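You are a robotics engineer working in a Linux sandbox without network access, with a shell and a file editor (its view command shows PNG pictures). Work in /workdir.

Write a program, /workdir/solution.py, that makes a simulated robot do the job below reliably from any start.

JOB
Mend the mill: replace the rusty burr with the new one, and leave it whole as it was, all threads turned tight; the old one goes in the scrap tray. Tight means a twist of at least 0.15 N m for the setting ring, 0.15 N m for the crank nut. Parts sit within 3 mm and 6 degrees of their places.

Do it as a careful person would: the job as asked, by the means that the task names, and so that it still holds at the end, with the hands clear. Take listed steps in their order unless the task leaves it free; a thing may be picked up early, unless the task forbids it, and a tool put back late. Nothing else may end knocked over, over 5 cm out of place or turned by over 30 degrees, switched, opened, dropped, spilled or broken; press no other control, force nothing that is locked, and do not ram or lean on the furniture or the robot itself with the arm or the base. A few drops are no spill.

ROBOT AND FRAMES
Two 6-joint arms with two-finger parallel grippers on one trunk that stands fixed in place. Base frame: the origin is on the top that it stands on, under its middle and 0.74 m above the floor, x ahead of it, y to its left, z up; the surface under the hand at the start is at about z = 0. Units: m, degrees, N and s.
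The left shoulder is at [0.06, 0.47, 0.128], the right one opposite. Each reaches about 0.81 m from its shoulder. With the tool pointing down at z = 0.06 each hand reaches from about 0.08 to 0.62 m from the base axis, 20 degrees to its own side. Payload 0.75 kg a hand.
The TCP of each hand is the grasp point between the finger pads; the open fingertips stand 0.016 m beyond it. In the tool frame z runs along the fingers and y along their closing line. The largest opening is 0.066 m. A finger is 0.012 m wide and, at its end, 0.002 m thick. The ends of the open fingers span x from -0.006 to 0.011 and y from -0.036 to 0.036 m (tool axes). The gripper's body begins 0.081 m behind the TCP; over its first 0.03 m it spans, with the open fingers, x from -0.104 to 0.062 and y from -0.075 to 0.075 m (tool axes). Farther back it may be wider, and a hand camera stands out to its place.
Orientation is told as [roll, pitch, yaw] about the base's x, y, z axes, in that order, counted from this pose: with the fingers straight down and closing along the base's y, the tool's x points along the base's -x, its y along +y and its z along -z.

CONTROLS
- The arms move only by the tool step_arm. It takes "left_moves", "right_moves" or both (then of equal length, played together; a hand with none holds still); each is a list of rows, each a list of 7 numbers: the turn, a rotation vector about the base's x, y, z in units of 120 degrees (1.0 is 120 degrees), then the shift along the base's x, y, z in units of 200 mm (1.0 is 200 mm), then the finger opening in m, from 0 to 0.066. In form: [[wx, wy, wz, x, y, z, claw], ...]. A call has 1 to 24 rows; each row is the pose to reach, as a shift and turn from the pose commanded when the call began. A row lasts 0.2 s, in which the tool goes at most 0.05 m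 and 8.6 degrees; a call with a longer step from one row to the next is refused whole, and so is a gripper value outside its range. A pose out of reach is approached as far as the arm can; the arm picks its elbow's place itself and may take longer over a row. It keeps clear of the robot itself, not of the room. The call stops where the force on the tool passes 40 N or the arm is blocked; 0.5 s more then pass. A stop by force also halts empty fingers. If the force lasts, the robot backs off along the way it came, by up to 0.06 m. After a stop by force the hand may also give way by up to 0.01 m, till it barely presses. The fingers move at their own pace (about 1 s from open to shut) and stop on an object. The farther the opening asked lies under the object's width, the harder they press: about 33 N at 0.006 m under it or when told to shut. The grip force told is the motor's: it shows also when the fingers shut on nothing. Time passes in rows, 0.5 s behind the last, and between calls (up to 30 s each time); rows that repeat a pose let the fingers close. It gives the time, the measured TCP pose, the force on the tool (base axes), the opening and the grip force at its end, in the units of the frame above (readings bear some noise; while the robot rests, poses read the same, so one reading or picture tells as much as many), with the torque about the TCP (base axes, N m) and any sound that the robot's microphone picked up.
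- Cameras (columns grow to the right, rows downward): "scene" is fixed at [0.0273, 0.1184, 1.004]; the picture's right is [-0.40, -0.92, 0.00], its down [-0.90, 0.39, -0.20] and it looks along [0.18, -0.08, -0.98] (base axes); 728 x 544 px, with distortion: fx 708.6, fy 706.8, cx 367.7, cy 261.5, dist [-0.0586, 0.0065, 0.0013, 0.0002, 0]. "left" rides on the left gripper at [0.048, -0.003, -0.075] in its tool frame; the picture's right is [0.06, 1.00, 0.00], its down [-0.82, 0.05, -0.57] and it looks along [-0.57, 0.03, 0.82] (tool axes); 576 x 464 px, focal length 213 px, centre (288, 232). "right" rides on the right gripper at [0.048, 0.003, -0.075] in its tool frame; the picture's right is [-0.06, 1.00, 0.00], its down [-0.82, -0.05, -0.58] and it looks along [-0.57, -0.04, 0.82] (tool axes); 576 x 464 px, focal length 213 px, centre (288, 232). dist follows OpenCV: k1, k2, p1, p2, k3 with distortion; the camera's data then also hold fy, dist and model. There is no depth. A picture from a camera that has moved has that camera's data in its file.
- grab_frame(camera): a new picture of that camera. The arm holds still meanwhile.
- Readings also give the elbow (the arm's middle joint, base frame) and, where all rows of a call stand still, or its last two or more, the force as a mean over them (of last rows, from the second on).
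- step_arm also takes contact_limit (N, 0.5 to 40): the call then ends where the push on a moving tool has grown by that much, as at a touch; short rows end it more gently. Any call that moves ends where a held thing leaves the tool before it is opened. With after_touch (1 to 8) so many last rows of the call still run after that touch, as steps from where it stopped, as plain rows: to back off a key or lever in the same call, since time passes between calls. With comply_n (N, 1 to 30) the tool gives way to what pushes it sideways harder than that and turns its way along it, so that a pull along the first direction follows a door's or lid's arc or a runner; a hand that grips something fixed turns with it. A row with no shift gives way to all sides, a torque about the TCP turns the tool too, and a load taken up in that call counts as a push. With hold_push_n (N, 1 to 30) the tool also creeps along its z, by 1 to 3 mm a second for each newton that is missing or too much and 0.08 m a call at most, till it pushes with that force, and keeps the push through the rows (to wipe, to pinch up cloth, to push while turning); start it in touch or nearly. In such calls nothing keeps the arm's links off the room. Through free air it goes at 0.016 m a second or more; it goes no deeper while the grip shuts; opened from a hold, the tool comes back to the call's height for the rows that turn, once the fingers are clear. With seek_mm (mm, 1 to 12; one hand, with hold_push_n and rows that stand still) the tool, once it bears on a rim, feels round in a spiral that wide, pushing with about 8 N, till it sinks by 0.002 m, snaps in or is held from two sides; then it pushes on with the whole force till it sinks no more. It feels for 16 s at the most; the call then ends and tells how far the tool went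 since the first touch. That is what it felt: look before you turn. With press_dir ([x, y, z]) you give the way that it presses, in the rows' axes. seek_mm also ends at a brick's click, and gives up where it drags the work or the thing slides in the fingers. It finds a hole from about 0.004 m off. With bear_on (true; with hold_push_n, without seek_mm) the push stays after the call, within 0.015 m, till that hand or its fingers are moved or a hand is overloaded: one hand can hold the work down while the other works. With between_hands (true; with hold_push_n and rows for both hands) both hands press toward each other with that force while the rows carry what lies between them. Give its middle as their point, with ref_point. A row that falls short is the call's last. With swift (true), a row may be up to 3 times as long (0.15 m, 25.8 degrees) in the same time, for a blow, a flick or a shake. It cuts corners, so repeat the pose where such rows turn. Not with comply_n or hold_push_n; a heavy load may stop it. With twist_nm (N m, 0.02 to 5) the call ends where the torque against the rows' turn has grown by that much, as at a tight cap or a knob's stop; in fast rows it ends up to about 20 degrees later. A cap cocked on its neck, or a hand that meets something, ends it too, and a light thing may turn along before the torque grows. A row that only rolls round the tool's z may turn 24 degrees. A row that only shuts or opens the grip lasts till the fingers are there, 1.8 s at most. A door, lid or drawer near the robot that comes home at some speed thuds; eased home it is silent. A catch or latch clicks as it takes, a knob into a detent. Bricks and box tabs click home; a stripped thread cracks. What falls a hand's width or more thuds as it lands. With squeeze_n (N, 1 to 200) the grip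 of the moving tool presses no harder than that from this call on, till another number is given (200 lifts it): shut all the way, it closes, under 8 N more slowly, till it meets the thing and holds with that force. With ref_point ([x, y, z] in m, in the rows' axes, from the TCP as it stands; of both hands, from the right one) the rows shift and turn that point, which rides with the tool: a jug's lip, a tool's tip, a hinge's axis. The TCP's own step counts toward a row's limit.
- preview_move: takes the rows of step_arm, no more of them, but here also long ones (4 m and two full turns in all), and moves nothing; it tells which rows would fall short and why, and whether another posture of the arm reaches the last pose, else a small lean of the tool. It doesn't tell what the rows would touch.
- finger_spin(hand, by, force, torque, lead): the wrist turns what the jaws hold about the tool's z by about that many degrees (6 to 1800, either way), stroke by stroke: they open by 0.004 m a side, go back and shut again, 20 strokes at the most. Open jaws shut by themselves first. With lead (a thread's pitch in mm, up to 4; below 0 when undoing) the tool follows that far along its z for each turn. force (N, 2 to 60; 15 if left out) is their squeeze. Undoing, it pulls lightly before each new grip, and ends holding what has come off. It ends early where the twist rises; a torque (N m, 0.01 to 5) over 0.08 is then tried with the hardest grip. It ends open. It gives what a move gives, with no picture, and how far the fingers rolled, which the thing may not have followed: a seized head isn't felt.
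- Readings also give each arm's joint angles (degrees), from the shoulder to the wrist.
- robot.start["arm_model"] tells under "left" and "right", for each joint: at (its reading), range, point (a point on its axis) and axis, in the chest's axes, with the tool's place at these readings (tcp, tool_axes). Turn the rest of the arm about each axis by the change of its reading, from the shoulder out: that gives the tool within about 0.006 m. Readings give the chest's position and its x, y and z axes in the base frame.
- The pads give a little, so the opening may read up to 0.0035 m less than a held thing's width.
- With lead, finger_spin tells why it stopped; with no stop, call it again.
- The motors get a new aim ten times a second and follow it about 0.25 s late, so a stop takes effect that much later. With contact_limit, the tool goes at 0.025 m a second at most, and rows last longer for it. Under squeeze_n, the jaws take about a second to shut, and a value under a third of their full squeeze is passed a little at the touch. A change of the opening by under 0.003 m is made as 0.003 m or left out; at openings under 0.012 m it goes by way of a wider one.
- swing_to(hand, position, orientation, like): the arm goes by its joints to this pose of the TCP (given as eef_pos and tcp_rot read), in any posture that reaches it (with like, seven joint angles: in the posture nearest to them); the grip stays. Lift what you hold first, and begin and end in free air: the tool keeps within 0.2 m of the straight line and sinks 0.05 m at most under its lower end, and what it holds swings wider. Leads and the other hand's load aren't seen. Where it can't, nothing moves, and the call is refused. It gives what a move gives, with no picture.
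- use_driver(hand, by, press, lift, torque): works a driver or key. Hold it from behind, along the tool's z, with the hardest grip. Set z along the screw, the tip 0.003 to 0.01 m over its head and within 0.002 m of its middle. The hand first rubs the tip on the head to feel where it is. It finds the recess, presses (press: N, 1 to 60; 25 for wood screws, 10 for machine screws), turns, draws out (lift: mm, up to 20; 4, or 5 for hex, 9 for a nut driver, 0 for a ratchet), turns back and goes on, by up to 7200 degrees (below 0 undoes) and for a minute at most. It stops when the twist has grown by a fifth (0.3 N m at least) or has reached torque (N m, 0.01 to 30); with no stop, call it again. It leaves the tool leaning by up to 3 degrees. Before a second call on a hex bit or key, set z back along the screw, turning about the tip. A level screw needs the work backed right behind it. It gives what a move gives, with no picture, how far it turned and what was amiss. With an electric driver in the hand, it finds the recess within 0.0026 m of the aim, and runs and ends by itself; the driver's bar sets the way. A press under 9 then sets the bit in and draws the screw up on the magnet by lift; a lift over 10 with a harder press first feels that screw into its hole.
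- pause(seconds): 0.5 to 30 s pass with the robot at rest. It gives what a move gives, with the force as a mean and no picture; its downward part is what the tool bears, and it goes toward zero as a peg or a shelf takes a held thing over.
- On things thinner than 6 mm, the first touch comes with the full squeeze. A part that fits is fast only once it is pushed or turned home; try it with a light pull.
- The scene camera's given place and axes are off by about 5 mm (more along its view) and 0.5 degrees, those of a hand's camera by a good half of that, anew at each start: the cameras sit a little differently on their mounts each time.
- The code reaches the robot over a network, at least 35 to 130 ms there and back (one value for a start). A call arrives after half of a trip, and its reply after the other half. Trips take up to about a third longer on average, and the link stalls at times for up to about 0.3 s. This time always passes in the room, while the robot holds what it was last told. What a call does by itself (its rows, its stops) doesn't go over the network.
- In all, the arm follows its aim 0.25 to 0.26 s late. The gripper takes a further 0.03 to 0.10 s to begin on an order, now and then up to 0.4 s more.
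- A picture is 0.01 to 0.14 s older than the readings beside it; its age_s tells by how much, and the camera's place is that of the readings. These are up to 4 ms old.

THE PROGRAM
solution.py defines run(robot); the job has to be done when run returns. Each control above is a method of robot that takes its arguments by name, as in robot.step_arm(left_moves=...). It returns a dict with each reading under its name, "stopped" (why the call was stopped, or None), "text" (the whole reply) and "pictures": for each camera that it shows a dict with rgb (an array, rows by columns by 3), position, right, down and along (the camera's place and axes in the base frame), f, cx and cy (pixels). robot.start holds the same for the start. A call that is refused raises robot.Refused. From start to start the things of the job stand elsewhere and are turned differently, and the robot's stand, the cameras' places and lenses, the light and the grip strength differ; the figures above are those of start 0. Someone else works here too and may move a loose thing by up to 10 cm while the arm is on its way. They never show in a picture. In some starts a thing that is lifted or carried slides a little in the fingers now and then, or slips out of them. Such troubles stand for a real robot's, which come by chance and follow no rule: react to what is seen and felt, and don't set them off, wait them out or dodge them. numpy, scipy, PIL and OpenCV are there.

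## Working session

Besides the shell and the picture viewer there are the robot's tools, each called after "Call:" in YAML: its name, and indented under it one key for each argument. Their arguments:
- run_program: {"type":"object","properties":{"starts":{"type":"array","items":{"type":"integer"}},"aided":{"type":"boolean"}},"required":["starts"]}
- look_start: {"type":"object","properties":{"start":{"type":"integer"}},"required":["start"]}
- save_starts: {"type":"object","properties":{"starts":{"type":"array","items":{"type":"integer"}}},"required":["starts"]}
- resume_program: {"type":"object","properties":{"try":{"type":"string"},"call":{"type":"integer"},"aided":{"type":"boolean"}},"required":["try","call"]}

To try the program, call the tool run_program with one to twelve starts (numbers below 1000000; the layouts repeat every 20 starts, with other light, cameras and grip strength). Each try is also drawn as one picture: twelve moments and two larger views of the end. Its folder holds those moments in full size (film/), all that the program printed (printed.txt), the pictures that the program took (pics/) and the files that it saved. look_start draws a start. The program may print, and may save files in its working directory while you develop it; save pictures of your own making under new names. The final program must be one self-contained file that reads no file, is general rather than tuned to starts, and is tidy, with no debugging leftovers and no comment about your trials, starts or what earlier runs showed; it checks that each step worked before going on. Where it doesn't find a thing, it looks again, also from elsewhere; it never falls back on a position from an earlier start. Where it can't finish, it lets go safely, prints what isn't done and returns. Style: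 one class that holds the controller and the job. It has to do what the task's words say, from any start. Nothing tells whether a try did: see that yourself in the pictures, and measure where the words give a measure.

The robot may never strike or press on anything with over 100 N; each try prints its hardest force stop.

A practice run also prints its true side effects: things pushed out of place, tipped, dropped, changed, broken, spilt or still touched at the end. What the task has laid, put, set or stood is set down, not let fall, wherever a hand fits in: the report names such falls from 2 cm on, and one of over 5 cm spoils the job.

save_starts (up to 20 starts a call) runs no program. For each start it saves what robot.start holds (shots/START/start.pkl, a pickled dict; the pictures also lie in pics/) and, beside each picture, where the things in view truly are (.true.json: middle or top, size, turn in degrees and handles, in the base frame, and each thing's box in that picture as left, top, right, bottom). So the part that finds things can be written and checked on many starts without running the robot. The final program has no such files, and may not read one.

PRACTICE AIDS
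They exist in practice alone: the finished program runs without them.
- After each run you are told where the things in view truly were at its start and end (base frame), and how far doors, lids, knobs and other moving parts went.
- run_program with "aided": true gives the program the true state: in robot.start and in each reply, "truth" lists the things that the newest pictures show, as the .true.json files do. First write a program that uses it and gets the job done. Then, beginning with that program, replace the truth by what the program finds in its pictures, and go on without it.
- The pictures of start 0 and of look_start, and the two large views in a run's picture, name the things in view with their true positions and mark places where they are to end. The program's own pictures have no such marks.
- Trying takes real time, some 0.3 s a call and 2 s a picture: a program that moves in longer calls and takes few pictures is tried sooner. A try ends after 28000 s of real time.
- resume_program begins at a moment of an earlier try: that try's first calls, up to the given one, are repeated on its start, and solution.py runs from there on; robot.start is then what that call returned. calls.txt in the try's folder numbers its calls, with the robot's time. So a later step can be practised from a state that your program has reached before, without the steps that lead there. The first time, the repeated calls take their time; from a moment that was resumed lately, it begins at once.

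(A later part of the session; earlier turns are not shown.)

```bash
cd /workdir; cat src/p3_vision.py src/p4_find.py
```

```text
    # ---- outlines and edges

    @staticmethod
    def project(view, points):
        """The pixels at which a view shows points of the base frame."""
        local = (points - view['pose'][:3, 3]) @ view['pose'][:3, :3]
        depth = np.maximum(local[..., 2], 2 * MM)
        x, y = local[..., 0] / depth, local[..., 1] / depth
        if view['dist'] is not None:
            k1, k2, p1, p2, k3 = view['dist']
            r2 = x * x + y * y
            gain = 1 + r2 * (k1 + r2 * (k2 + r2 * k3))
            x, y = (x * gain + 2 * p1 * x * y + p2 * (r2 + 2 * x * x),
                    y * gain + 2 * p2 * x * y + p1 * (r2 + 2 * y * y))
        return np.stack([x, y], -1) * view['focal'] + view['centre']

    @staticmethod
    def back_project(view, pixels, height):
        """The points at this height that a view shows at these pixels."""
        flat = (np.reshape(pixels, (-1, 1, 2)) - view['centre']) / view['focal']
        if view['dist'] is not None:
            flat = cv2.undistortPoints(flat, np.eye(3), np.array(view['dist']))
        rays = np.c_[flat[:, 0], np.ones(len(flat))] @ view['pose'][:3, :3].T
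        eye = view['pose'][:3, 3]
        return eye + rays * ((height - eye[2]) / np.minimum(rays[:, 2], -1e-3))[:, None]

    def hull(self, view, points):
        """A convex solid's outline in a view: its corners, their pixels and the sides' outward normals."""
        pixels = self.project(view, points)
        order = cv2.convexHull(pixels.astype(np.float32), returnPoints=False)[:, 0]
        sides = np.roll(pixels[order], -1, 0) - pixels[order]
        normals = sides[:, ::-1] * (1, -1) / (np.hypot(*sides.T)[:, None] + 1e-9)
        return order, pixels[order], normals

    @staticmethod
    def outside(hull, pixels):
        """How far pixels lie outside a hull; below zero they are in it."""
        _, corners, normals = hull
        return (pixels @ normals.T - (corners * normals).sum(1)).max(1)

    def outline(self, view, shape, pose):
        """Samples along the edges that a view should show: points of the shape, normals and contrasts."""
        hulls = [self.hull(view, apply(pose, corners)) for _, _, corners in shape]
        size = np.array(view['image'].shape[1::-1])
        samples = []
        for index, (colour, contrast, corners) in enumerate(shape):
            if contrast is HIDING:
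                continue
            order, pixels, normals = hulls[index]
            along = np.r_[0, np.cumsum(np.hypot(*(np.roll(pixels, -1, 0) - pixels).T))]
            marks = np.interp(np.arange(0.5, along[-1], max(1.5, along[-1] / 250)), along, np.arange(len(along)))
            side, share = marks.astype(int), (marks % 1)[:, None]
            points = corners[order[side]] * (1 - share) + corners[np.roll(order, -1)[side]] * share
            pixels = self.project(view, apply(pose, points))
            shown = ((pixels > 4) & (pixels < size - 5)).all(1)
            for other, hull in enumerate(hulls):
                if other != index and shape[other][0] == colour:
                    shown &= self.outside(hull, pixels) > -0.3
                elif other > index:
                    shown &= self.outside(hull, pixels) > 1.2
            for hull in view['covered']:
                shown &= self.outside(hull, pixels) > 1.5
            samples.append(np.c_[points, normals[side], np.full(len(side), contrast)][shown])
        samples = np.concatenate(samples)
        return samples[:, :3], samples[:, 3:5], samples[:, 5]

    @staticmethod
    def edges(view, pixels, normals, contrasts, reach):
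        """The nearest clear edge along each normal: its pixel, and whether there is one."""
        steps = np.arange(-reach - 1.5, reach + 1.51, 0.25)
        lines = pixels[:, None] + steps[:, None] * normals[:, None]
        across = normals[:, None, ::-1] * (-1, 1)
        colours = sum(cv2.remap(view['image'], (lines + side * across).astype(np.float32), None, cv2.INTER_LINEAR,
                                borderMode=cv2.BORDER_REPLICATE) for side in (-1, 0, 1)) / 3
        change = colours[:, 6:] - colours[:, :-6]
        strength = np.where(contrasts[:, None] == ANY, np.sqrt((change ** 2).mean(2)),
                            contrasts[:, None] * change.mean(2))
        relative = strength / (colours[:, 3:-3].mean(2) + 25)
        steps, rows = steps[3:-3], np.arange(len(pixels))
        peaks = (strength[:, 2:-2] >= strength[:, :-4]) & (strength[:, 2:-2] >= strength[:, 4:])
        best = (relative[:, 2:-2] * peaks * np.exp(-0.4 * (steps[2:-2] / reach) ** 2)).argmax(1) + 2
        before, top, after = (strength[rows, best + shift] for shift in (-2, 0, 2))
        offset = steps[best] + np.clip(0.25 * (before - after) / np.minimum(before - 2 * top + after, -1e-6), -0.5, 0.5)
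        return pixels + offset[:, None] * normals, peaks[rows, best - 2] & (relative[rows, best] > 0.06)

    def fit(self, views, shape, guess, spread, reaches=(4, 3, 2, 1.5), start=None):
        """Fit a shape to the edges in some views, given the guess's covariance in the shape's axes.

        Returns the pose, the share of the outline that lies on edges, and the pose's covariance.
        """
        prior = np.linalg.inv(spread)
        six = np.zeros(6) if start is None else gap(guess, start)
        for reach in reaches:
            found, total = [], 0
            for view in views:
                pose = guess @ twist(six)
                points, normals, contrasts = self.outline(view, shape, pose)
                if len(points):
                    pixels, clear = self.edges(view, self.project(view, apply(pose, points)), normals, contrasts, reach)
                    found.append((view, points[clear], normals[clear], pixels[clear]))
                    total += len(points)
            if total < 15:
                return guess, 0.0, spread

            def misses(change):
                moved = guess @ twist(change)
                return np.concatenate([((self.project(view, apply(moved, points)) - pixels) * normals).sum(1)
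                                       for view, points, normals, pixels in found])

            miss = misses(six)
            slope = np.stack([(misses(six + step) - miss) / 1e-5 for step in np.eye(6) * 1e-5], 1)
            for scale in (reach, reach / 2, reach / 3, reach / 4, reach / 4):
                weighted = slope.T / (1 + (miss / scale) ** 2) / (0.3 * reach ** 2) ** 2
                information = prior + weighted @ slope
                change = -np.linalg.solve(information, weighted @ miss + prior @ six)
                six, miss = six + change, miss + slope @ change
            matched = (np.abs(miss) < 0.7).sum()
        return guess @ twist(six), matched / total, np.linalg.inv(information)

    @staticmethod
    def edge_fields(view, blur):
        """A view's edge directions as complex numbers: signed by brightness, and unsigned at twice the angle."""
        if blur not in view['fields']:
            image = cv2.GaussianBlur(np.log(view['image'] + 25), (0, 0), blur)
            slope = (cv2.Sobel(image, -1, 1, 0) + 1j * cv2.Sobel(image, -1, 0, 1)) / 8 * blur
            signed = slope.mean(2)
            view['fields'][blur] = np.stack([signed / (np.abs(signed) + 0.04),
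                                             (slope ** 2).mean(2) / ((np.abs(slope) ** 2).mean(2) + 0.03 ** 2)])
        return view['fields'][blur]

    def scan(self, view, shape, guess, span, turns=(0.0,), blur=1.0):
        """Slide and turn a shape over the level round a guess; returns (score, pose) of each tile, the best first."""
        fields = self.edge_fields(view, blur)
        step = blur * np.linalg.norm(guess[:3, 3] - view['pose'][:3, 3]) / view['focal'][0]
        tiles = int(np.ceil(span / (10 * step)))
        middles = (np.arange(tiles) * 2 + 1 - tiles) * span / tiles
        ticks = np.arange(-(span / tiles // step), span / tiles // step + 1) * step
        shifts = np.stack(np.meshgrid(ticks, ticks, 0.0), -1).reshape(-1, 3)
        results = [(0.0, guess)]
        for start in (frame(x, y) @ guess @ frame(yaw=turn) for x in middles for y in middles for turn in turns):
            points, normals, contrasts = self.outline(view, shape, start)
            if len(points) < 15:
                continue
            points, normals, contrasts = (item[::1 + len(item) // 150] for item in (points, normals, contrasts))
            pixels = self.project(view, apply(start, points) + shifts[:, None]).round().astype(int)
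            ways = normals[:, 0] - 1j * normals[:, 1]
            seen = fields[(contrasts == ANY).astype(int), pixels[..., 1].clip(0, fields.shape[1] - 1),
                          pixels[..., 0].clip(0, fields.shape[2] - 1)]
            scores = (seen * np.where(contrasts == ANY, ways ** 2, ways * contrasts)).real.sum(1) / (len(ways) + 8)
            results.append((scores.max(), frame(*shifts[scores.argmax()]) @ start))
        return sorted(results, key=lambda result: -result[0])

    # ---- looking

    @staticmethod
    def camera_pose(picture):
        """A camera's pose as its picture tells it."""
        pose = frame(*picture['position'])
        axes = np.array([picture['right'], picture['down'], picture['along']])
        pose[:3, :3] = Rotation.from_matrix(axes.T).as_matrix()
        return pose

    def look(self, camera):
        """Take a picture; returns a view."""
        picture = self.robot.grab_frame(camera=camera)['pictures'][camera]
        view = {'camera': camera, 'image': picture['rgb'].astype(np.float32), 'dist': picture.get('dist'),
                'focal': np.array([picture['f'], picture.get('fy', picture['f'])]),
                'centre': np.array([picture['cx'], picture['cy']]) - 0.5,
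                'pose': frame(*self.scene_shift) @ self.camera_pose(picture), 'covered': [], 'fields': {}}
        if camera in SIDE:
            told = self.camera_pose(picture) @ np.linalg.inv(self.mount[camera])
            view['motors'] = self.solve(camera, told, self.motors(camera))
            view['width'] = self.reading[camera + '_width']
            self.place_camera(view)
        return view

    def true_camera(self, view, calibration):
        """Where the hand's camera truly was for a view."""
        hand = view['camera']
        return (self.true_pose(hand, view['motors'], calibration) @ self.mount[hand]
                @ twist(calibration[ARM_VALUES[hand]][9:]))

    def place_camera(self, view):
        """Give a hand's view its calibrated pose, and the outlines of the fingers that cover it."""
        view['tool'] = self.true_pose(view['camera'], view['motors'], self.calibration)
        view['pose'] = self.true_camera(view, self.calibration)
        view['covered'] = [self.hull(view, apply(view['tool'], (FINGER + (0, view['width'] / 2, 0)) * (1, side, 1)))
                           for side in (-1, 1)]

    def behind(self, view, things):
        """A view in which these things, given as (name, pose), cover what lies behind them."""
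        hulls = [self.hull(view, apply(pose, corners)) for name, pose in things for _, _, corners in SHAPES[name]]
        return {**view, 'covered': view['covered'] + hulls}

    def mill(self, calibration=None):
        """The mill's pose."""
        x, y, yaw = (self.calibration if calibration is None else calibration)[MILL_VALUES]
        return frame(x, y, 0.0, yaw)

    def seat(self, name):
        """A part's pose in the mill."""
        risen = LEAD[name] * np.clip(self.unscrewed[name], 0.0, THREAD[name]) if name in THREAD else 0.0
        return self.mill() @ frame(z=SEAT[name] + risen, yaw=self.crank_turn if name == 'crank' else 0.0)

    def mill_shape(self):
        """The mill with its parts; of these, only the threaded ones sit truly enough to be fitted."""
        shape = list(SHAPES['mill'])
        for name in self.mounted:
            place = np.linalg.solve(self.mill(), self.seat(name))
            shape += [(name + colour, contrast if name in THREAD and colour != 'bore' else HIDING, apply(place, corners))
                      for colour, contrast, corners in SHAPES[name]]
        return shape if 'nut' in self.mounted else shape + SHAPES['tip']

    def mill_view(self, view):
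        """A hand's view in which the held part covers what lies behind it."""
        held = self.held[view['camera']]
        return self.behind(view, [(held[0], view['tool'] @ held[1])] if held else [])

    def track_mill(self, view, shift=1 * MM, turn=1 * DEG):
        """Refine the mill's pose and the arm's calibration from a hand's view; tells whether the mill showed.

        The shift and turn say how far the mill may have gone since it was last seen.
        """
        hand, mill = view['camera'], self.mill()
        drift = np.zeros(33)
        drift[ARM_VALUES[hand]], drift[MILL_VALUES] = 0.01 * ARM_SPREAD, (shift, shift, turn)
        spread = self.spread + np.diag(drift ** 2)
        slope = np.zeros((6, 33))
        for index in np.flatnonzero(np.r_[drift[:30], 1, 1, 1]):
            other = self.calibration + 1e-5 * np.eye(33)[index]
            slope[:, index] = gap(mill, view['pose'] @ np.linalg.solve(self.true_camera(view, other),
                                                                       self.mill(other))) / 1e-5
        joints = slope[:, ARM_VALUES[hand]][:, :6]
        expected = (slope @ spread @ slope.T + joints @ joints.T * (0.03 * DEG) ** 2
                    + np.diag(np.repeat([0.15 * MM, 0.05 * DEG], 3) ** 2))
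        shown, shape = self.mill_view(view), self.mill_shape()
        span = 3 * np.sqrt(expected[0, 0] + expected[1, 1]) + 3 * MM
        turns = np.arange(-(3 * turn // (3 * DEG)), 3 * turn // (3 * DEG) + 1) * 3 * DEG
        scanned = self.scan(shown, shape, mill, span, turns, blur=2.0 if span > 0.015 else 1.0)[0][1]
        loose = expected + np.diag(np.repeat([1 * MM, 0.3 * DEG], 3) ** 2)
        starts = [self.fit([shown], shape, guess, loose, reaches)[0]
                  for guess, reaches in ((mill, (6, 4, 2)), (scanned, (8, 6, 4, 3) if span > 0.015 else (3, 2)))]
        pose, quality, after = max((self.fit([shown], shape, mill, expected, (2, 1.5), start) for start in starts),
                                   key=lambda result: result[1])
        surprise = gap(mill, pose) @ np.linalg.solve(expected, gap(mill, pose))
        self.note('mill', view, pose, quality, surprise=surprise)
        if quality < 0.55 or surprise > 80:
            return False
        gain = spread @ slope.T @ np.linalg.inv(expected)
        self.calibration = self.calibration + gain @ gap(mill, pose)
        self.spread = spread - gain @ (expected - after) @ gain.T
        self.place_camera(view)
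        return True

    def watch_mill(self, hand):
        """Look at the mill from where the hand is and follow it if it has moved; returns the view."""
        view = self.look(hand)
        if not (self.track_mill(view, 2 * MM, 3 * DEG) or self.track_mill(view, 0.03, 8 * DEG)):
            raise RuntimeError('the mill is not where it was')
        return view

    def calibrate(self, hand):
        """Look at the mill from several sides, till the arm knows where its tool truly is."""
        good = 0
        for height, back, roll, lean, sway in ((0.25, 0.02, 0, 0, 0), (0.23, 0.0, 110, 0, 0), (0.22, 0.05, 0, 25, 0),
                                               (0.23, 0.0, -110, 0, 0), (0.23, 0.02, -30, 10, 20),
                                               (0.23, 0.02, 30, 10, -20), (0.20, 0.16, 0, 0, 0), (0.22, 0.0, 0, 0, 0)):
            above = frame(*self.mill()[:2, 3], height, self.bearing(hand, self.mill()))
            pose = self.reachable(hand, above @ twist([-back, 0, 0, sway * DEG, -lean * DEG, 0])
                                  @ frame(yaw=roll * DEG) @ FINGERS_DOWN)
            self.move(hand, pose, rest=1)
            good += self.track_mill(self.look(hand), 0.0, 0.0)
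        if good < 5:
            raise RuntimeError(f'the {hand} hand does not see the mill well')

    def blobs(self, view, mask, height, least):
        """The places at this height of a mask's patches that cover at least some area, the largest first."""
        _, _, stats, middles = cv2.connectedComponentsWithStats(
            cv2.morphologyEx(mask.astype(np.uint8), cv2.MORPH_OPEN, np.ones((3, 3), np.uint8)))
        places = self.back_project(view, middles, height)
        areas = stats[:, cv2.CC_STAT_AREA] * (np.linalg.norm(places - view['pose'][:3, 3], axis=1) / view['focal'][0]) ** 2
        return [places[index] for index in np.argsort(-areas)
                if index and areas[index] > least and np.abs(places[index, :2] - (0.25, 0)).max() < 0.55][:3]

    def spot(self, view, name):
        """Search a whole view for the mill, the board or the tray by colour and outline; returns its pose or None."""
        red, green, blue = np.log(cv2.blur(view['image'], (3, 3)) + 10).transpose(2, 0, 1)
        lit = green > np.percentile(green, 40)
        warmth = red - blue - np.median((red - blue)[lit])
        if name == 'mill':
            knobs = self.blobs(view, red - green > 0.75, SEAT['crank'] + KNOB[2], 1e-4)
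            guesses = [frame(*knob[:2], 0.0, yaw) @ frame(-KNOB[0]) for knob in knobs for yaw in np.arange(0, 360, 4) * DEG]
        else:
            mask = lit & (warmth < -0.15) if name == 'board' else green - red - np.median((green - red)[lit]) > 0.2
            places = self.blobs(view, mask, 0.01, 0.012 if name == 'board' else 0.003)
            guesses = [frame(*place[:2], 0.0, yaw) for place in places for yaw in np.arange(0, 180, 4) * DEG]
        scores = [self.scan(view, SHAPES[name], guess, 0.008 if name == 'mill' else 0.025, blur=2.0)[0] for guess in guesses]
        if not scores:
            return None
        guess = max(scores, key=lambda result: result[0])[1]
        spread = np.diag([0.01, 0.01, 0.005, 0.5 * DEG, 0.5 * DEG, 4 * DEG]) ** 2
        pose, quality, _ = self.fit([view], SHAPES[name], guess, spread, (5, 3, 2))
        self.note(name, view, pose, quality)
        return frame(*pose[:2, 3], 0.0, heading(pose)) if quality > 0.45 else None

    def ground(self, point):
        """The height of what lies under a point: the board, the tray's floor or the table."""
        for name, half, height in (('board', (0.11, 0.09), BOARD_TOP), ('tray', (0.055, 0.045), TRAY_FLOOR)):
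            if (np.abs(np.linalg.solve(self.standing[name], np.r_[point[:2], 0, 1])[:2]) < half).all():
                return height
        return 0.0

    def search(self, view, name, guess, span, turns=(0.0,)):
        """The likeliest places of a standing part round a guess, as (score, pose), the best first."""
        found = []
        for score, pose in self.scan(view, SHAPES[name], guess, span, turns)[:8]:
            spread = np.diag([2 * MM, 2 * MM, 4 * MM, 3 * DEG, 3 * DEG, 5 * DEG]) ** 2
            pose, quality, _ = self.fit([view], SHAPES[name], pose, spread, (2, 1.5))
            found.append((score * quality, pose))
        return sorted(found, key=lambda result: -result[0])
```

```bash
cd /workdir; cat src/p5_job.py
```

```text
    # ---- room for the hand

    @staticmethod
    def posts_of(name, pose):
        """The upright posts (x, y, radius, top) that stand for a thing."""
        posts = np.reshape(POSTS[name], (-1, 4)) * MM
        return np.insert(apply(pose, posts[:, [0, 1, 3]]), 2, posts[:, 2], axis=1)

    def obstacles(self, without=None):
        """The posts of the robot's trunk and of everything that stands around."""
        things = {**self.standing, 'mill': self.mill(), **{name: self.seat(name) for name in self.mounted}}
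        return np.vstack([(0, 0, 0.03, 1.0)] + [self.posts_of(*thing) for thing in things.items() if thing[0] != without])

    @staticmethod
    def room(pose, opening, posts):
        """The least sideways gap between the hand at a pose and the posts."""
        x, y, z = apply(np.linalg.inv(pose), np.c_[posts[:, :2], np.minimum(posts[:, 3], pose[2, 3] + 0.12)]).T
        up = FINGERTIP - z
        body = up > 0.085
        beyond = np.maximum(np.where(body, -0.104, -0.006 - 0.2 * up) - x, x - np.where(body, 0.062, 0.011 + 0.2 * up))
        beside = np.abs(y) - np.where(body, 0.075, opening / 2 + 0.003 + 0.5 * up)
        return (np.hypot(beyond.clip(0), beside.clip(0)) - posts[:, 2])[up > -0.005].min()

    def free_spot(self, hand, name):
        """The pose on the board that leaves the held part and the hand the most room."""
        board, posts, best = self.standing['board'], self.obstacles(), (-1.0, None)
        for x in np.arange(-0.08, 0.081, 0.01):
            for y in np.arange(-0.06, 0.061, 0.01):
                place = board @ frame(x, y, BOARD_TOP)
                if not 0.2 < np.linalg.norm(place[:2, 3] - self.shoulder(hand)[:2]) < 0.5 or \
                        np.linalg.norm(place[:2, 3] - self.mill()[:2, 3]) < 0.18:
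                    continue
                for roll in np.arange(-120, 121, 30) * DEG:
                    pose = frame(*place[:3, 3], self.bearing(hand, place) + roll)
                    own = self.posts_of(name, pose)
                    if (np.abs(apply(np.linalg.inv(board), own[:, [0, 1, 3]])[:, :2]) > (0.085, 0.065)).any():
                        continue
                    apart = np.linalg.norm(own[:, None, :2] - posts[:, :2], axis=2) - own[:, 2:3] - posts[:, 2]
                    space = min(apart.min(), self.room(self.tool_for(hand, pose), WIDTH[name] + 0.016, posts), 0.03)
                    score = space + 0.04 * np.hypot(x, y) - 0.002 * abs(roll)
                    if score > best[0]:
                        best = score, pose
        if best[0] < 0.004:
            raise RuntimeError(f'the board has no room for the {name}')
        return best[1]

    # ---- finding things

    def views_around(self):
        """Views of the table, first by the scene camera and then by the hands from more and more places."""
        for hand in SIDE:
            self.park(hand)
        yield self.look('scene')
        for hand in ('right', 'left'):
            for x, y in ((0.28, 0.26), (0.28, 0.08), (0.16, 0.2)):
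                self.move(hand, self.pointing_down((x, -SIDE[hand] * y, 0.26), 0.0), rest=1)
                yield self.look(hand)
            self.park(hand)

    def survey(self):
        """Find the mill, the board and the tray, calibrate the right arm, and find the new burr."""
        found = {}
        for view in self.views_around():
            for name in {'mill', 'board', 'tray'} - set(found):
                pose = self.spot(view, name)
                if pose is not None:
                    found[name] = pose
            if len(found) == 3:
                break
        else:
            raise RuntimeError('the mill, the board or the tray is not to be seen')
        self.park('left')
        self.calibration[MILL_VALUES] = *found['mill'][:2, 3], heading(found['mill'])
        self.calibrate('right')
        shift = self.mill()[:3, 3] - found['mill'][:3, 3]
        self.scene_shift = self.scene_shift + shift
        self.standing = {name: frame(*shift) @ found[name] for name in ('board', 'tray')}
        self.find('new burr', self.standing['board'], 0.24)

    def find(self, name, around, span):
        """Search for a part that stands somewhere round a place, with the arms out of the way."""
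        turns = np.arange(0, 360, 5) * DEG if name == 'crank' else (0.0,)
        others = np.array([pose[:2, 3] for other, pose in self.standing.items() if other in SEAT and other != name]
                          + [self.mill()[:2, 3]])
        for view in self.views_around():
            for score, pose in self.search(view, name, frame(*around[:2, 3], BOARD_TOP), span, turns):
                if score > 0.22 and np.linalg.norm(others - pose[:2, 3], axis=1).min() > 0.015:
                    self.note(name, view, pose, score)
                    self.standing[name] = frame(*pose[:2, 3], self.ground(pose[:3, 3]), heading(pose))
                    return
        raise RuntimeError(f'the {name} is not to be seen')

    def still_there(self, name, views):
        """Whether one of the views shows a standing part about where it was."""
        scores = [self.search(view, name, self.standing[name], 0.012)[0][0] for view in views]
        self.note('there ' + name, views[0], self.standing[name], max(scores), scores=scores)
        return max(scores) > 0.15

    def inspect(self, hand, name, yaw):
        """Look at a standing part from two sides and measure its pose; tells whether it was there."""
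        guess, views = self.standing[name], []
        top = np.array([0, 0, POSTS[name][-1][3] * MM if name != 'crank' else 0.012])
        roll = wrap(yaw - self.bearing(hand, guess))
        weights, target = np.diag([0, 0, 0.01]), apply(guess, top) * (0, 0, 0.01)
        for height, turn in ((0.11, -np.copysign(150 * DEG, roll)), (guess[2, 3] + GRASP[name] + 0.035, 0.0)):
            pose = self.pointing_down((*guess[:2, 3], height), yaw + turn)
            if views:
                self.move(hand, frame(z=0.11 - height) @ pose, pose, rest=1)
            else:
                self.travel(hand, pose)
            view = self.look(hand)
            score, seen = self.search(view, name, guess, 0.012 if views else 0.025,
                                      np.arange(-4, 5) * 3 * DEG if name == 'crank' else (0.0,))[0]
            self.note('inspect ' + name, view, seen, score)
            if score < 0.15:
                return False
            views.append(view)
            ray = apply(seen, top) - view['pose'][:3, 3]
            across = np.eye(3) - np.outer(ray, ray) / (ray @ ray)
            weights, target = weights + across, target + across @ view['pose'][:3, 3]
            guess = frame(*(np.linalg.solve(weights, target) - top), heading(seen))
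        tilt = 8 * DEG if name == 'new burr' else 2 * DEG
        spread = self.about(top[2], [2 * MM, 2 * MM, 3 * MM, tilt, tilt, 3 * DEG])
        self.standing[name], quality, _ = self.fit(views, SHAPES[name], guess, spread, (6, 4, 3, 2, 1.5))
        self.note('inspected ' + name, views[1], self.standing[name], quality, views=views)
        return quality > 0.35

    @staticmethod
    def about(height, spreads):
        """The covariance of a part's pose, from the spreads of its shift and its turn about a point of its axis."""
        lever = np.eye(6)
        lever[0, 4], lever[1, 3] = -height, height
        return lever @ np.diag(spreads) ** 2 @ lever.T

    # ---- holding things

    def tool_for(self, hand, pose):
        """The tool pose that puts the held part at a pose."""
        return self.reachable(hand, pose @ np.linalg.inv(self.held[hand][1]), pose[:3, 3])

    def held_pose(self, hand):
        """Where the held part is now."""
        return self.tool(hand) @ self.held[hand][1]

    def lean_for(self, hand, name, yaw):
        """The lean with which a part has to be held, so that the arm can lift it over the shaft's tip."""
        point = (*self.mill()[:2, 3], SHAFT_TOP + 0.010 + GRASP[name])
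        way = np.sign(np.cos(yaw - self.bearing(hand, self.mill())))
        leans = np.arange(0, 25) * DEG * way
        return next((lean for lean in leans if self.stretch(hand, self.pointing_down(point, yaw, lean)) <= REACH), leans[-1])

    def grasp(self, name, pose, yaw, lean):
        """The tool pose that grips a part with the hand turned to a yaw."""
        return pose @ self.pointing_down((0, 0, GRASP[name]), yaw - heading(pose), lean)

    def shut_on(self, hand, name, squeeze):
        """Shut the fingers and check by their opening that the part is between them."""
        self.fingers(hand, 0.0, squeeze_n=squeeze)
        self.check_width(hand, name)

    def check_width(self, hand, name):
        """Raise unless the fingers stand as far apart as the part is wide."""
        if abs(self.reading[hand + '_width'] - WIDTH[name]) > 0.0035:
            raise RuntimeError(f'the {name} is not between the fingers')

    def take_hold(self, hand, name, pose):
        """Note that the fingers have a part that was at a pose; the pads have centred it."""
        upright = self.tool(hand) @ FINGERS_DOWN
        if name != 'crank':
            pose = pose @ frame(yaw=heading(upright) - heading(pose))
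        self.held[hand] = name, FINGERS_DOWN @ twist(gap(upright, pose) * (1, 0, 1, 0, 1, 1))
        self.standing.pop(name, None)
        if name in self.mounted:
            self.mounted.remove(name)

    def check_hold(self, hand, view):
        """Measure how the held part sits in the fingers."""
        name, in_hand = self.held[hand]
        self.check_width(hand, name)
        spread = self.about(GRASP[name], [1.0 * MM, 0.2 * MM, 0.7 * MM, 0.3 * DEG, 0.7 * DEG, 2 * DEG])
        pose, quality, _ = self.fit([view], SHAPES[name], view['tool'] @ in_hand, spread)
        self.note('held ' + name, view, pose, quality, change=gap(view['tool'] @ in_hand, pose))
        if quality > 0.4:
            self.held[hand] = name, np.linalg.solve(view['tool'], pose)

    def release(self, hand, name):
        """Ease the arm where it is and open the fingers a little round a part."""
        self.aim[hand] = self.motors(hand)
        self.ease(hand)
        self.fingers(hand, WIDTH[name] + 0.016)

    def let_go(self, hand):
        """Leave the held part where it is and draw the fingers up."""
        name, _ = self.held[hand]
        self.release(hand, name)
        self.held[hand] = None
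        self.rise(hand, self.tool(hand)[2, 3] + 0.04)

    def pick_up(self, hand, name):
        """Take a standing part, held so that it can go onto the shaft."""
        lean = self.lean_for(hand, name, heading(self.mill()) if name == 'crank' else self.bearing(hand, self.mill()))
        opening = WIDTH[name] + 0.018
        self.fingers(hand, OPEN)
        for _ in range(3):
            pose, posts = self.standing[name], self.obstacles(name)
            bearing = self.bearing(hand, pose)
            yaw = heading(pose) if name == 'crank' else bearing + max(
                np.arange(-135, 136, 15) * DEG, key=lambda roll: min(
                    self.room(self.grasp(name, pose, bearing + roll, lean), opening, posts), 0.02) - 0.001 * abs(roll))
            if self.inspect(hand, name, yaw):
                break
            self.find(name, pose, 0.13)
        else:
            raise RuntimeError(f'the {name} does not stay where it was seen')
        pose = self.standing[name]
        grasp = self.grasp(name, pose, heading(pose) if name == 'crank' else yaw, lean)
        self.fingers(hand, opening)
        above = frame(z=0.02) @ grasp
        self.move(hand, above)
        self.settle(hand, above, 1 * MM)
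        self.move(hand, *self.line(above, grasp), pace=0.01)
        self.settle(hand, grasp)
        self.shut_on(hand, name, SQUEEZE[name])
        self.take_hold(hand, name, pose)
        self.rise(hand, 0.115)
        self.check_hold(hand, self.look(hand))

    def put_down(self, hand, name):
        """Stand the held part on the board, or the rusty burr in the tray, and see that it stands there."""
        for _ in range(3):
            if name == 'rusty burr':
                tray = self.standing['tray']
                pose = frame(*tray[:2, 3], TRAY_FLOOR, self.bearing(hand, tray))
            else:
                pose = self.free_spot(hand, name)
            self.travel(hand, self.tool_for(hand, frame(z=0.065) @ pose))
            views = [self.look(hand), self.look('scene')]
            self.check_hold(hand, views[0])
            moved = [other for other in self.standing if other in SEAT and name != 'rusty burr'
                     and not self.still_there(other, views)]
            if not moved:
                break
            for other in moved:
                self.find(other, self.standing[other], 0.13)
        above, below = (self.tool_for(hand, frame(z=height) @ pose) for height in (0.015, -0.004))
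        self.move(hand, *self.line(self.tool(hand), above), pace=0.02)
        self.move(hand, *self.line(above, below), pace=0.005, rest=1)
        pose = self.held_pose(hand)
        self.note('down ' + name, None, pose, 0)
        self.standing[name] = frame(*pose[:2, 3], self.ground(pose[:3, 3]), heading(pose))
        self.let_go(hand)
        self.still_there(name, [self.look(hand)])

    # ---- the shaft

    def on_shaft(self, hand, height, offset=(0.0, 0.0)):
        """The tool pose that puts the held part's foot on the shaft's axis at a height."""
        name, _ = self.held[hand]
        yaw = heading(self.seat(name)) if name == 'crank' else heading(self.held_pose(hand))
        return self.tool_for(hand, frame(*self.mill()[:2, 3], height, yaw) @ frame(*offset))

    def slide(self, hand, end, offset=(0.0, 0.0)):
        """Move the held part along the shaft to a height, or till it lags; returns its foot's height."""
        foot = self.held_pose(hand)[2, 3]
        heights = np.linspace(foot, end, 2 + int(abs(end - foot) / 0.006))[1:]
        for first in range(0, len(heights), 2):
            stride = heights[first:first + 2]
            self.move(hand, *(self.on_shaft(hand, height, offset) for height in stride), pace=0.005)
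            foot = self.held_pose(hand)[2, 3]
            self.note('slide', None, self.held_pose(hand), 0, goal=stride[-1], hand=hand)
            if abs(foot - stride[-1]) > 0.006:
                break
        return foot

    def look_at_crank(self, view):
        """Measure how far the crank on the mill is turned from its place."""
        shown = self.behind(view, [('nut', self.seat('nut'))] if 'nut' in self.mounted else [])
        guess = self.scan(shown, SHAPES['crank'], self.mill() @ frame(z=SEAT['crank']), 1 * MM, np.arange(-16, 17) * DEG)[0][1]
        spread = np.diag([0.5 * MM, 0.5 * MM, 1 * MM, 1 * DEG, 4 * DEG, 2 * DEG]) ** 2
        pose, quality, _ = self.fit([shown], SHAPES['crank'], frame(*self.seat('crank')[:3, 3], heading(guess)), spread)
        self.note('crank', view, pose, quality)
        if quality < 0.3:
            raise RuntimeError('the crank does not show on the mill')
        self.crank_turn = wrap(heading(pose) - heading(self.mill()))
        return pose

    def hover(self, hand, yaw=None):
        """Go over the mill with the fingers open and look at it; returns the view."""
        self.fingers(hand, OPEN)
        yaw = self.bearing(hand, self.mill()) if yaw is None else yaw
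        self.travel(hand, self.reachable(hand, self.pointing_down((*self.mill()[:2, 3], 0.205), yaw)))
        return self.watch_mill(hand)

    def grip_in_mill(self, hand, name):
        """Grip the crank, the spring or the burr where it sits."""
        view = self.hover(hand, heading(self.mill()) if name == 'crank' else None)
        if name == 'crank':
            self.look_at_crank(view)
        yaw = heading(self.seat(name)) if name == 'crank' else self.bearing(hand, self.mill())
        lean = self.lean_for(hand, name, yaw)
        self.fingers(hand, WIDTH[name] + 0.016)
        grasp = self.grasp(name, self.seat(name), yaw, lean)
        above = self.reachable(hand, frame(z=0.19 - grasp[2, 3]) @ grasp)
        self.move(hand, above)
        self.settle(hand, above, 1 * MM)
        self.move(hand, *self.line(above, grasp), pace=0.012)
        self.watch_mill(hand)
        self.settle(hand, self.grasp(name, self.seat(name), yaw, lean))
        self.shut_on(hand, name, SQUEEZE[name])
        self.take_hold(hand, name, self.seat(name))

    def lift_off(self, hand):
        """Draw the held part up off the shaft."""
        self.slide(hand, SHAFT_TOP + 0.010)
        self.check_hold(hand, self.watch_mill(hand))

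    def slip_on(self, hand, name):
        """Put the held part over the shaft's tip and down to its seat, or to the start of its thread."""
        rest = SEAT[name] + (LEAD[name] * THREAD[name] if name in THREAD else 0.0)
        self.crank_turn = 0.0 if name == 'crank' else self.crank_turn
        yaw = heading(self.mill()) if name == 'crank' else self.bearing(hand, self.mill())
        self.travel(hand, self.tool_for(hand, frame(*self.mill()[:2, 3], SHAFT_TOP + 0.018, yaw)))
        for offset in np.array([(0, 0), (0, 0), (1.5, 0), (-1.5, 0), (0, 1.5), (0, -1.5), (3, 0), (-3, 0)]) * MM:
            self.check_hold(hand, self.watch_mill(hand))
            above = self.on_shaft(hand, SHAFT_TOP + 0.005, offset)
            self.move(hand, above)
            self.settle(hand, above)
            if self.slide(hand, rest - 0.004, offset) < rest + 0.004:
                break
            self.slide(hand, SHAFT_TOP + 0.010, offset)
        else:
            raise RuntimeError(f'the {name} does not go onto the shaft')
        self.mounted.append(name)
        self.let_go(hand)

    # ---- threads

    def wrist_roll(self, hand):
        """How far the hand is turned anticlockwise from the middle of its range."""
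        return -SIDE[hand] * self.aim[hand][5]

    def torque(self, hand):
        """The twist that the tool feels, anticlockwise seen from above."""
        return self.reading[hand + '_torque'][2]

    def grip_thread(self, hand, name, unscrewed, roll, squeeze):
        """Take a new grip on the nut or the ring, which is so far unscrewed, with the wrist at a roll."""
        foot = SEAT[name] + LEAD[name] * np.clip(unscrewed, 0.0, THREAD[name])

        def grasp(higher):
            yaw = self.bearing(hand, self.mill()) + self.wrist_roll(hand)
            return self.reachable(hand, self.pointing_down((*self.mill()[:2, 3], foot + GRASP[name] + higher), yaw))

        for _ in range(3):
            self.release(hand, name)
            self.move(hand, *self.line(self.tool(hand), grasp(0.004)), pace=0.012)
            self.roll(hand, roll - self.wrist_roll(hand))
            self.watch_mill(hand)
            self.settle(hand, grasp(0.0))
            self.shut_on(hand, name, squeeze)
            self.note('grip', None, None, 0, hand=hand, goal=foot + GRASP[name])
            if abs(self.tool(hand)[2, 3] - foot - GRASP[name]) < 0.0035:
                break
        self.aim[hand] = self.motors(hand)
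        return self.tool(hand)[2, 3] - foot

    def shift_aim(self, hand, height):
        """Let the arm aim a little higher or lower; against something firm, it pushes about 1 N a millimetre."""
        self.aim[hand] = self.solve(hand, frame(z=height) @ self.chain(hand, self.aim[hand])[0], self.aim[hand])

    def comes_free(self, hand, name, grip_height):
        """Try whether the unscrewed part lifts off; if the mill comes along, set it back."""
        level = self.tool(hand)[2, 3]
        for _ in range(5):
            self.shift_aim(hand, 0.003)
            self.ease(hand)
            if self.tool(hand)[2, 3] - level > 0.003:
                break
        view = self.mill_view(self.look(hand))
        spread = np.diag([1 * MM, 1 * MM, 3 * MM, 2 * DEG, 2 * DEG, 2 * DEG]) ** 2
        mill, quality, _ = self.fit([view], SHAPES['mill'], self.mill(), spread, (6, 4, 3, 2, 1.5))
        self.note('lifted mill', view, mill, quality, hand=hand, goal=level)
        if self.tool(hand)[2, 3] - level > 0.003 and mill[2, 3] < 0.002:
            self.take_hold(hand, name, frame(*self.mill()[:2, 3], self.tool(hand)[2, 3] - grip_height))
            return True
        self.move(hand, frame(z=level - self.tool(hand)[2, 3] - 0.002) @ self.tool(hand), rest=1)
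        return False

    def unscrew(self, hand, name):
        """Undo the nut or the ring stroke by stroke, till it comes off its thread."""
        self.hover(hand)
        turned, total = 0.0, THREAD[name] + 100 * DEG
        stroke = total / np.ceil(total / (2 * ROLL_LIMIT))
        while turned < 2 * total:
            grip_height = self.grip_thread(hand, name, turned, ROLL_LIMIT - stroke, SQUEEZE[name] if turned else 200)
            if not turned:
                self.shift_aim(hand, -0.008)
                for _ in range(4):
                    self.roll(hand, 15 * DEG)
                    self.note('break', None, None, 0, hand=hand)
                self.aim[hand] = self.motors(hand)
                turned += 60 * DEG
            while self.wrist_roll(hand) < ROLL_LIMIT - 5 * DEG:
                step = min((110 if turned < THREAD[name] - np.pi else 45) * DEG, ROLL_LIMIT - self.wrist_roll(hand))
                self.shift_aim(hand, LEAD[name] * step)
                self.roll(hand, step)
                turned += step
                self.note('undo', None, None, 0, hand=hand, turned=turned)
                if turned > THREAD[name] and self.torque(hand) < -0.14:
                    break
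            if turned > THREAD[name] and self.comes_free(hand, name, grip_height):
                return
        raise RuntimeError(f'the {name} does not come off its thread')

    def screw_down(self, hand, name):
        """Run the nut or the ring down its thread till it seats."""
        left = THREAD[name]
        for _ in range(14):
            self.grip_thread(hand, name, left, ROLL_LIMIT, SQUEEZE[name])
            self.shift_aim(hand, -0.006)
            while self.wrist_roll(hand) > 5 * DEG - ROLL_LIMIT:
                step = min(np.clip(left - 100 * DEG, 10 * DEG, 110 * DEG), self.wrist_roll(hand) + ROLL_LIMIT)
                self.roll(hand, -step)
                left -= step
                self.note('screw', None, None, 0, hand=hand, turned=left)
                if self.torque(hand) > 0.14 and left < np.pi:
                    return
        raise RuntimeError(f'the {name} does not seat')

    def tighten(self, hand, name):
        """Turn the seated nut or ring tight, bearing down so that the mill stays put."""
        self.grip_thread(hand, name, 0.0, 60 * DEG, 200)
        self.shift_aim(hand, -0.012)
        felt = [0.0]
        for _ in range(40):
            self.roll(hand, -4 * DEG)
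            felt.append(self.torque(hand))
            self.note('tighten', None, None, 0, hand=hand)
            if np.mean(felt[-2:]) > 0.30:
                return
        raise RuntimeError(f'the {name} does not get tight')

    def leave_thread(self, hand, name):
        """Open the fingers round the nut or the ring and draw them up."""
        self.release(hand, name)
        self.rise(hand, 0.205)

    # ---- the job

    def take_off(self, name):
        """Take a part off the mill and set it down."""
        hand = 'left' if name == 'rusty burr' else 'right'
        if hand == 'left':
            self.park('right')
            self.calibrate('left')
        if name in THREAD:
            self.unscrew(hand, name)
        else:
            self.grip_in_mill(hand, name)
        self.lift_off(hand)
        self.put_down(hand, name)
        if hand == 'left':
            self.park('left')

    def put_on(self, name):
        """Fetch a part and put it on the shaft."""
        self.pick_up('right', name)
        self.slip_on('right', name)

    def screw_tight(self, name):
        """Screw the ring or the nut down and tight."""
        self.screw_down('right', name)
        self.tighten('right', name)
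        self.leave_thread('right', name)

    def finish(self):
        """Check the crank and take the hands away."""
        self.look_at_crank(self.hover('right', heading(self.mill())))
        self.park('right')

    def steps(self):
        """The job, step by step: what is done, and the call that does it."""
        steps = [('find the things', self.survey)]
        steps += [(f'take off the {name}', self.take_off, name) for name in ('nut', 'crank', 'ring', 'spring', 'rusty burr')]
        for name in ('new burr', 'spring', 'ring', 'crank', 'nut'):
            steps.append((f'put on the {name}', self.put_on, name))
            if name in THREAD:
                steps.append((f'screw the {name} tight', self.screw_tight, name))
        return steps + [('check the mill', self.finish)]

    def mend(self):
        """Do the job."""
        for what, action, *arguments in self.steps():
            action(*arguments)


def run(robot):
    MillMender(robot).mend()
```

```bash
cd /workdir; cat dev/devtail.py dev/t1.py dev/t4.py dev/mk.sh dev/ed.py dev/lg.sh dev/sh.py; ls runs | tail -20
```

```text
# ======== development wrapper
import sys, pickle, glob, traceback, time
np.set_printoptions(precision=1, suppress=True, linewidth=250, sign=' ', floatmode='fixed')
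TN = {'new burr': 'new burr', 'rusty burr': 'rusty burr', 'spring': 'mill spring', 'ring': 'setting ring', 'crank': 'mill crank',
      'nut': 'crank nut', 'mill': 'spice mill box', 'board': 'mill parts board', 'tray': 'scrap tray'}
U = np.array([1e3] * 3 + [1 / DEG] * 3)


class Tap:
    def __init__(s, robot, n=0):
        s.r, s.n, s.truth, s.start, s.pics = robot, n, None, robot.start, 0

    def __getattr__(s, name):
        def f(**k):
            s.n += 1
            r = getattr(s.r, name)(**k)
            if name == 'grab_frame':
                t = r.get('truth'); s.truth = t['things'] if isinstance(t, dict) else t; s.pics += 1
            elif r.get('stopped') or 'sound' in r or any('reach' in x or 'heard' in x for x in r):
                print('   !!', s.n, name, r.get('stopped'), [x for x in r['text'].split('\n') if not x.startswith(('t:', 'left', 'right_', 'chest'))])
            return r
        return f


def true_of(truth, name):
    for x in truth or []:
        if x['name'] == TN.get(name) and 'centre' in x:
            T = frame(*x['centre'][:2], x['foot_top_z'][0], x['yaw'] * DEG)
            return (T @ frame(-.042) if name == 'crank' else T), x['tilt']
    return None, None


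class Dev(MillMender):
    notes = []

    def P(s, *a):
        print(f"{s.robot.n:4d} {s.reading['t']:6.1f}", *a)

    def look(s, camera):
        v = MillMender.look(s, camera); v['truth'] = s.robot.truth; v['call'] = s.robot.n; v['pic'] = s.robot.pics
        return v

    def note(s, tag, view, pose, q, **k):
        out = f'{tag}'
        if view is not None:
            out += f" {view['camera'][0]} q{q:.2f}"
            lite = lambda v: {a: b for a, b in v.items() if a not in ('image', 'fields')}
            s.notes.append(dict(tag=tag, view=lite(view), pose=pose, q=q, views=[lite(v) for v in k.pop('views', [])], cal=s.calibration.copy()))
        if pose is not None:
            out += f' at {pose[:3, 3] * 1e3} y{heading(pose) / DEG:.1f} t{np.arccos(min(1, pose[2, 2])) / DEG:.1f}'
            name = next((n for n in TN if tag.endswith(n)), None)
            if view is not None and name:
                T, tilt = true_of(view['truth'], name)
                if T is not None:
                    e = (pose[:3, 3] - T[:3, 3]) * 1e3
                    M = true_of(view['truth'], 'mill')[0]
                    if name != 'mill' and M is not None and s.calibration[30]: s.gauge = (s.mill()[:3, 3] - M[:3, 3]) * 1e3
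                    out += f' err {e}' + (f' ey{wrap(heading(pose) - heading(T)) / DEG:.1f}' if name in ('mill', 'crank') else f" rel {e - getattr(s, 'gauge', 0)}") + f' T{tilt}'
        if 'hand' in k:
            h = k.pop('hand'); t = s.tool(h); r = s.reading
            out += f" tool-mill {(t[:3, 3] - s.mill()[:3, 3]) * 1e3} roll {s.wrist_roll(h) / DEG:.0f} F {r[h + '_contact_force']} Tz {r[h + '_torque'][2]} w {r[h + '_width']} g {r[h + '_grip_force']}"
            if tag == 'slide': out += f' off {(pose[:2, 3] - s.mill()[:2, 3]) * 1e3}'
        for a, b in k.items():
            out += f' {a} ' + (f'{b * U}' if a == 'change' else f'{b / DEG:.1f}' if a == 'turned' else f'{b * 1e3:.1f}' if a == 'goal' else f'{np.round(b, 2).tolist()}')
        s.P(out)

    def settle(s, hand, pose, tolerance=0.5 * MM):
        n = s.robot.n; e0 = (s.tool(hand)[:3, 3] - pose[:3, 3]) * 1e3
        MillMender.settle(s, hand, pose, tolerance)
        s.P('settle', s.robot.n - n, e0, '->', (s.tool(hand)[:3, 3] - pose[:3, 3]) * 1e3, 'rot %.1f' % (np.abs(gap(s.tool(hand), pose)[3:]).max() / DEG))

    def calibrate(s, hand):
        MillMender.calibrate(s, hand); v = s.calibration[ARM_VALUES[hand]]
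        s.P('cal', np.round(v[:9] / DEG, 2).tolist(), v[9:12] * 1e3, np.round(v[12:] / DEG, 2).tolist(), 'mill', s.calibration[30:] * [1e3, 1e3, 1 / DEG])

    def checkpoint(s, index):
        s.drive('right', [s.command['right']])
        state = {k: v for k, v in s.__dict__.items() if k != 'robot'}; state['reading'] = None
        pickle.dump((index, s.robot.n, state), open(f"ck_{s.reading['t']:.1f}_{s.reading['right_eef_pos'][0]:.4f}.pkl", 'wb'))
        pickle.dump(s.notes, open('notes.pkl', 'wb'))


def dev(robot, upto=99, cls=Dev):
    sys.stdout = open('log.txt', 'w', buffering=1)
    first = 0
    if 'arm_model' in robot.start and robot.start['t'] < 0.5:
        m = cls(Tap(robot))
    else:
        key = lambda f: abs(float(f.split('_')[-2]) - robot.start['t']) + 1e3 * abs(float(f.split('_')[-1][:-4]) - robot.start['right_eef_pos'][0])
        f = min(glob.glob('/workdir/runs/*/ck_*.pkl'), key=key); print('resume', f, robot.start['t'], robot.start['right_eef_pos'], key(f))
        first, n, state = pickle.load(open(f, 'rb'))
        m = cls.__new__(cls); m.__dict__.update(state); m.robot = Tap(robot, n); m.reading = robot.start
    try:
        for index, (what, action, *arguments) in enumerate(m.steps()):
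            if first <= index < upto:
                m.P('=====', index, what)
                action(*arguments)
                m.checkpoint(index + 1)
                m.P('CHECKPOINT after', index)
    except Exception:
        traceback.print_exc(file=sys.stdout); print('FAILED', file=sys.stderr)
        try: m.look('scene'); m.look('right')
        except Exception: pass
    pickle.dump(m.notes, open('notes.pkl', 'wb'))
    return m


def run(robot):
    dev(robot)


class D2(Dev):
    def note(s, tag, view, pose, q, **k):
        Dev.note(s, tag, view, pose, q, **k)
        if tag in ('tighten', 'probe') or tag == 'screw' and k['turned'] < 10 * DEG:
            s.look('right'); T = s.robot.truth; m = true_of(T, 'mill')[0]
            rel = lambda n: None if true_of(T, n)[0] is None else round(wrap(heading(true_of(T, n)[0]) - heading(m)) / DEG)
            s.P('     TRUE mill', round(heading(m) / DEG), 'nut', rel('nut'), 'crank', rel('crank'), 'ring', rel('ring'), 'tilt', true_of(T, 'crank')[1])


def run(robot):
    m = dev(robot, 11, D2); h = 'right'
    m.grip_in_mill(h, 'crank'); m.aim[h] = m.motors(h); m.shift_aim(h, -0.006); at = 0
    for way, n in ((1, 12), (-1, 24)):
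        for i in range(n):
            m.roll(h, way * 3 * DEG); at += way * 3; m.note('probe', None, None, 0, hand=h)
            if m.torque(h) * -way > 0.18: break
    m.roll(h, (6 - at) * DEG); m.note('probe', None, None, 0, hand=h)
    m.mounted.append('crank'); m.let_go(h); m.note('probe', None, None, 0, hand=h)
    m.put_on('nut'); m.screw_tight('nut'); m.note('probe', None, None, 0, hand=h)
#!/bin/bash
# mk.sh [devfile]: build solution.py from the parts, optionally with a dev tail
cd /workdir; cat src/p1_head.py src/p2_arm.py src/p3_vision.py src/p4_find.py src/p5_job.py > dev/core.py
cp dev/core.py solution.py
if [ -n "$1" ]; then cat dev/devtail.py "$1" >> solution.py; fi
python3 -m py_compile solution.py && wc -l solution.py
def sub(f,a,b,n=1):
    s=open(f).read(); assert s.count(a)>=1,(f,a); open(f,'w').write(s.replace(a,b) if n==0 else s.replace(a,b,n))
def between(f,a,b,new):
    s=open(f).read(); i=s.index(a); j=s.index(b,i); open(f,'w').write(s[:i]+new+s[j:])
h,a,v,f,j=['/workdir/src/'+x for x in('p1_head.py','p2_arm.py','p3_vision.py','p4_find.py','p5_job.py')]
#!/bin/bash
# lg.sh RUN from to [grep -v pattern]
awk -v a=$2 -v b=$3 '/=====/{s=$4} s>=a && s<=b' /workdir/runs/$1/log.txt | grep -vE "${4:-XXXX}" | sed -E 's/  +/ /g; s/\[ /[/g; s/ T0//; s/surprise/S/; s/tool-mill/tm/' | cut -c1-${W:-190}
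"""sh.py run [cols size] call[:tag] ... : draw noted fits"""
import sys; sys.path.insert(0,'/workdir/dev')
from vt import *
exec(open('/workdir/dev/core.py').read())
exec(open('/workdir/dev/devtail.py').read())
v=MillMender.__new__(MillMender)
def notes(run): return pickle.load(open(f'/workdir/runs/{run}/notes.pkl','rb'))
_P={}
def full(run,view):
    if run not in _P: _P[run]=sorted([f for f in glob.glob(f'/workdir/runs/{run}/pics/*.png') if not f.split('/')[-1].startswith('000_')],key=lambda f:int(f.split('/')[-1].split('_')[0]))
    f=_P[run][view['pic']-1]
    return {**view,'image':cv2.imread(f)[...,::-1].astype(np.float32),'fields':{}}
def nameof(tag): return next((n for n in TN if tag.endswith(n)),None)
if __name__=='__main__':
    ims=[]; cols,sz,pad=int(sys.argv[1]),int(sys.argv[2]),float(sys.argv[3])
    for a in sys.argv[4:]:
        if '_start' in a: run=a; N=notes(run); continue
        c,_,tag=a.partition(':')
        for n in [n for n in N if (c=='*' or n['view']['call']==int(c)) and tag in n['tag']][:(99 if c=='*' else 1)]:
            ims.append(draw(v,full(run,n['view']),SHAPES[nameof(n['tag'])],n['pose'],sz,f"{run} {n['view']['call']} {n['tag']} {n['q']:.2f}",cov=True,pad=pad))
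    mont(ims,cols,'/workdir/v/a.png')
015_start0
016_start0
017_start0
018_start0
019_start0
021_start0
021_start10
021_start3
021_start7
022_start0
022_start10
022_start3
023_start0
024_start0
024_start10
024_start3
024_start7
025_start3
026_start3
027_start3
```

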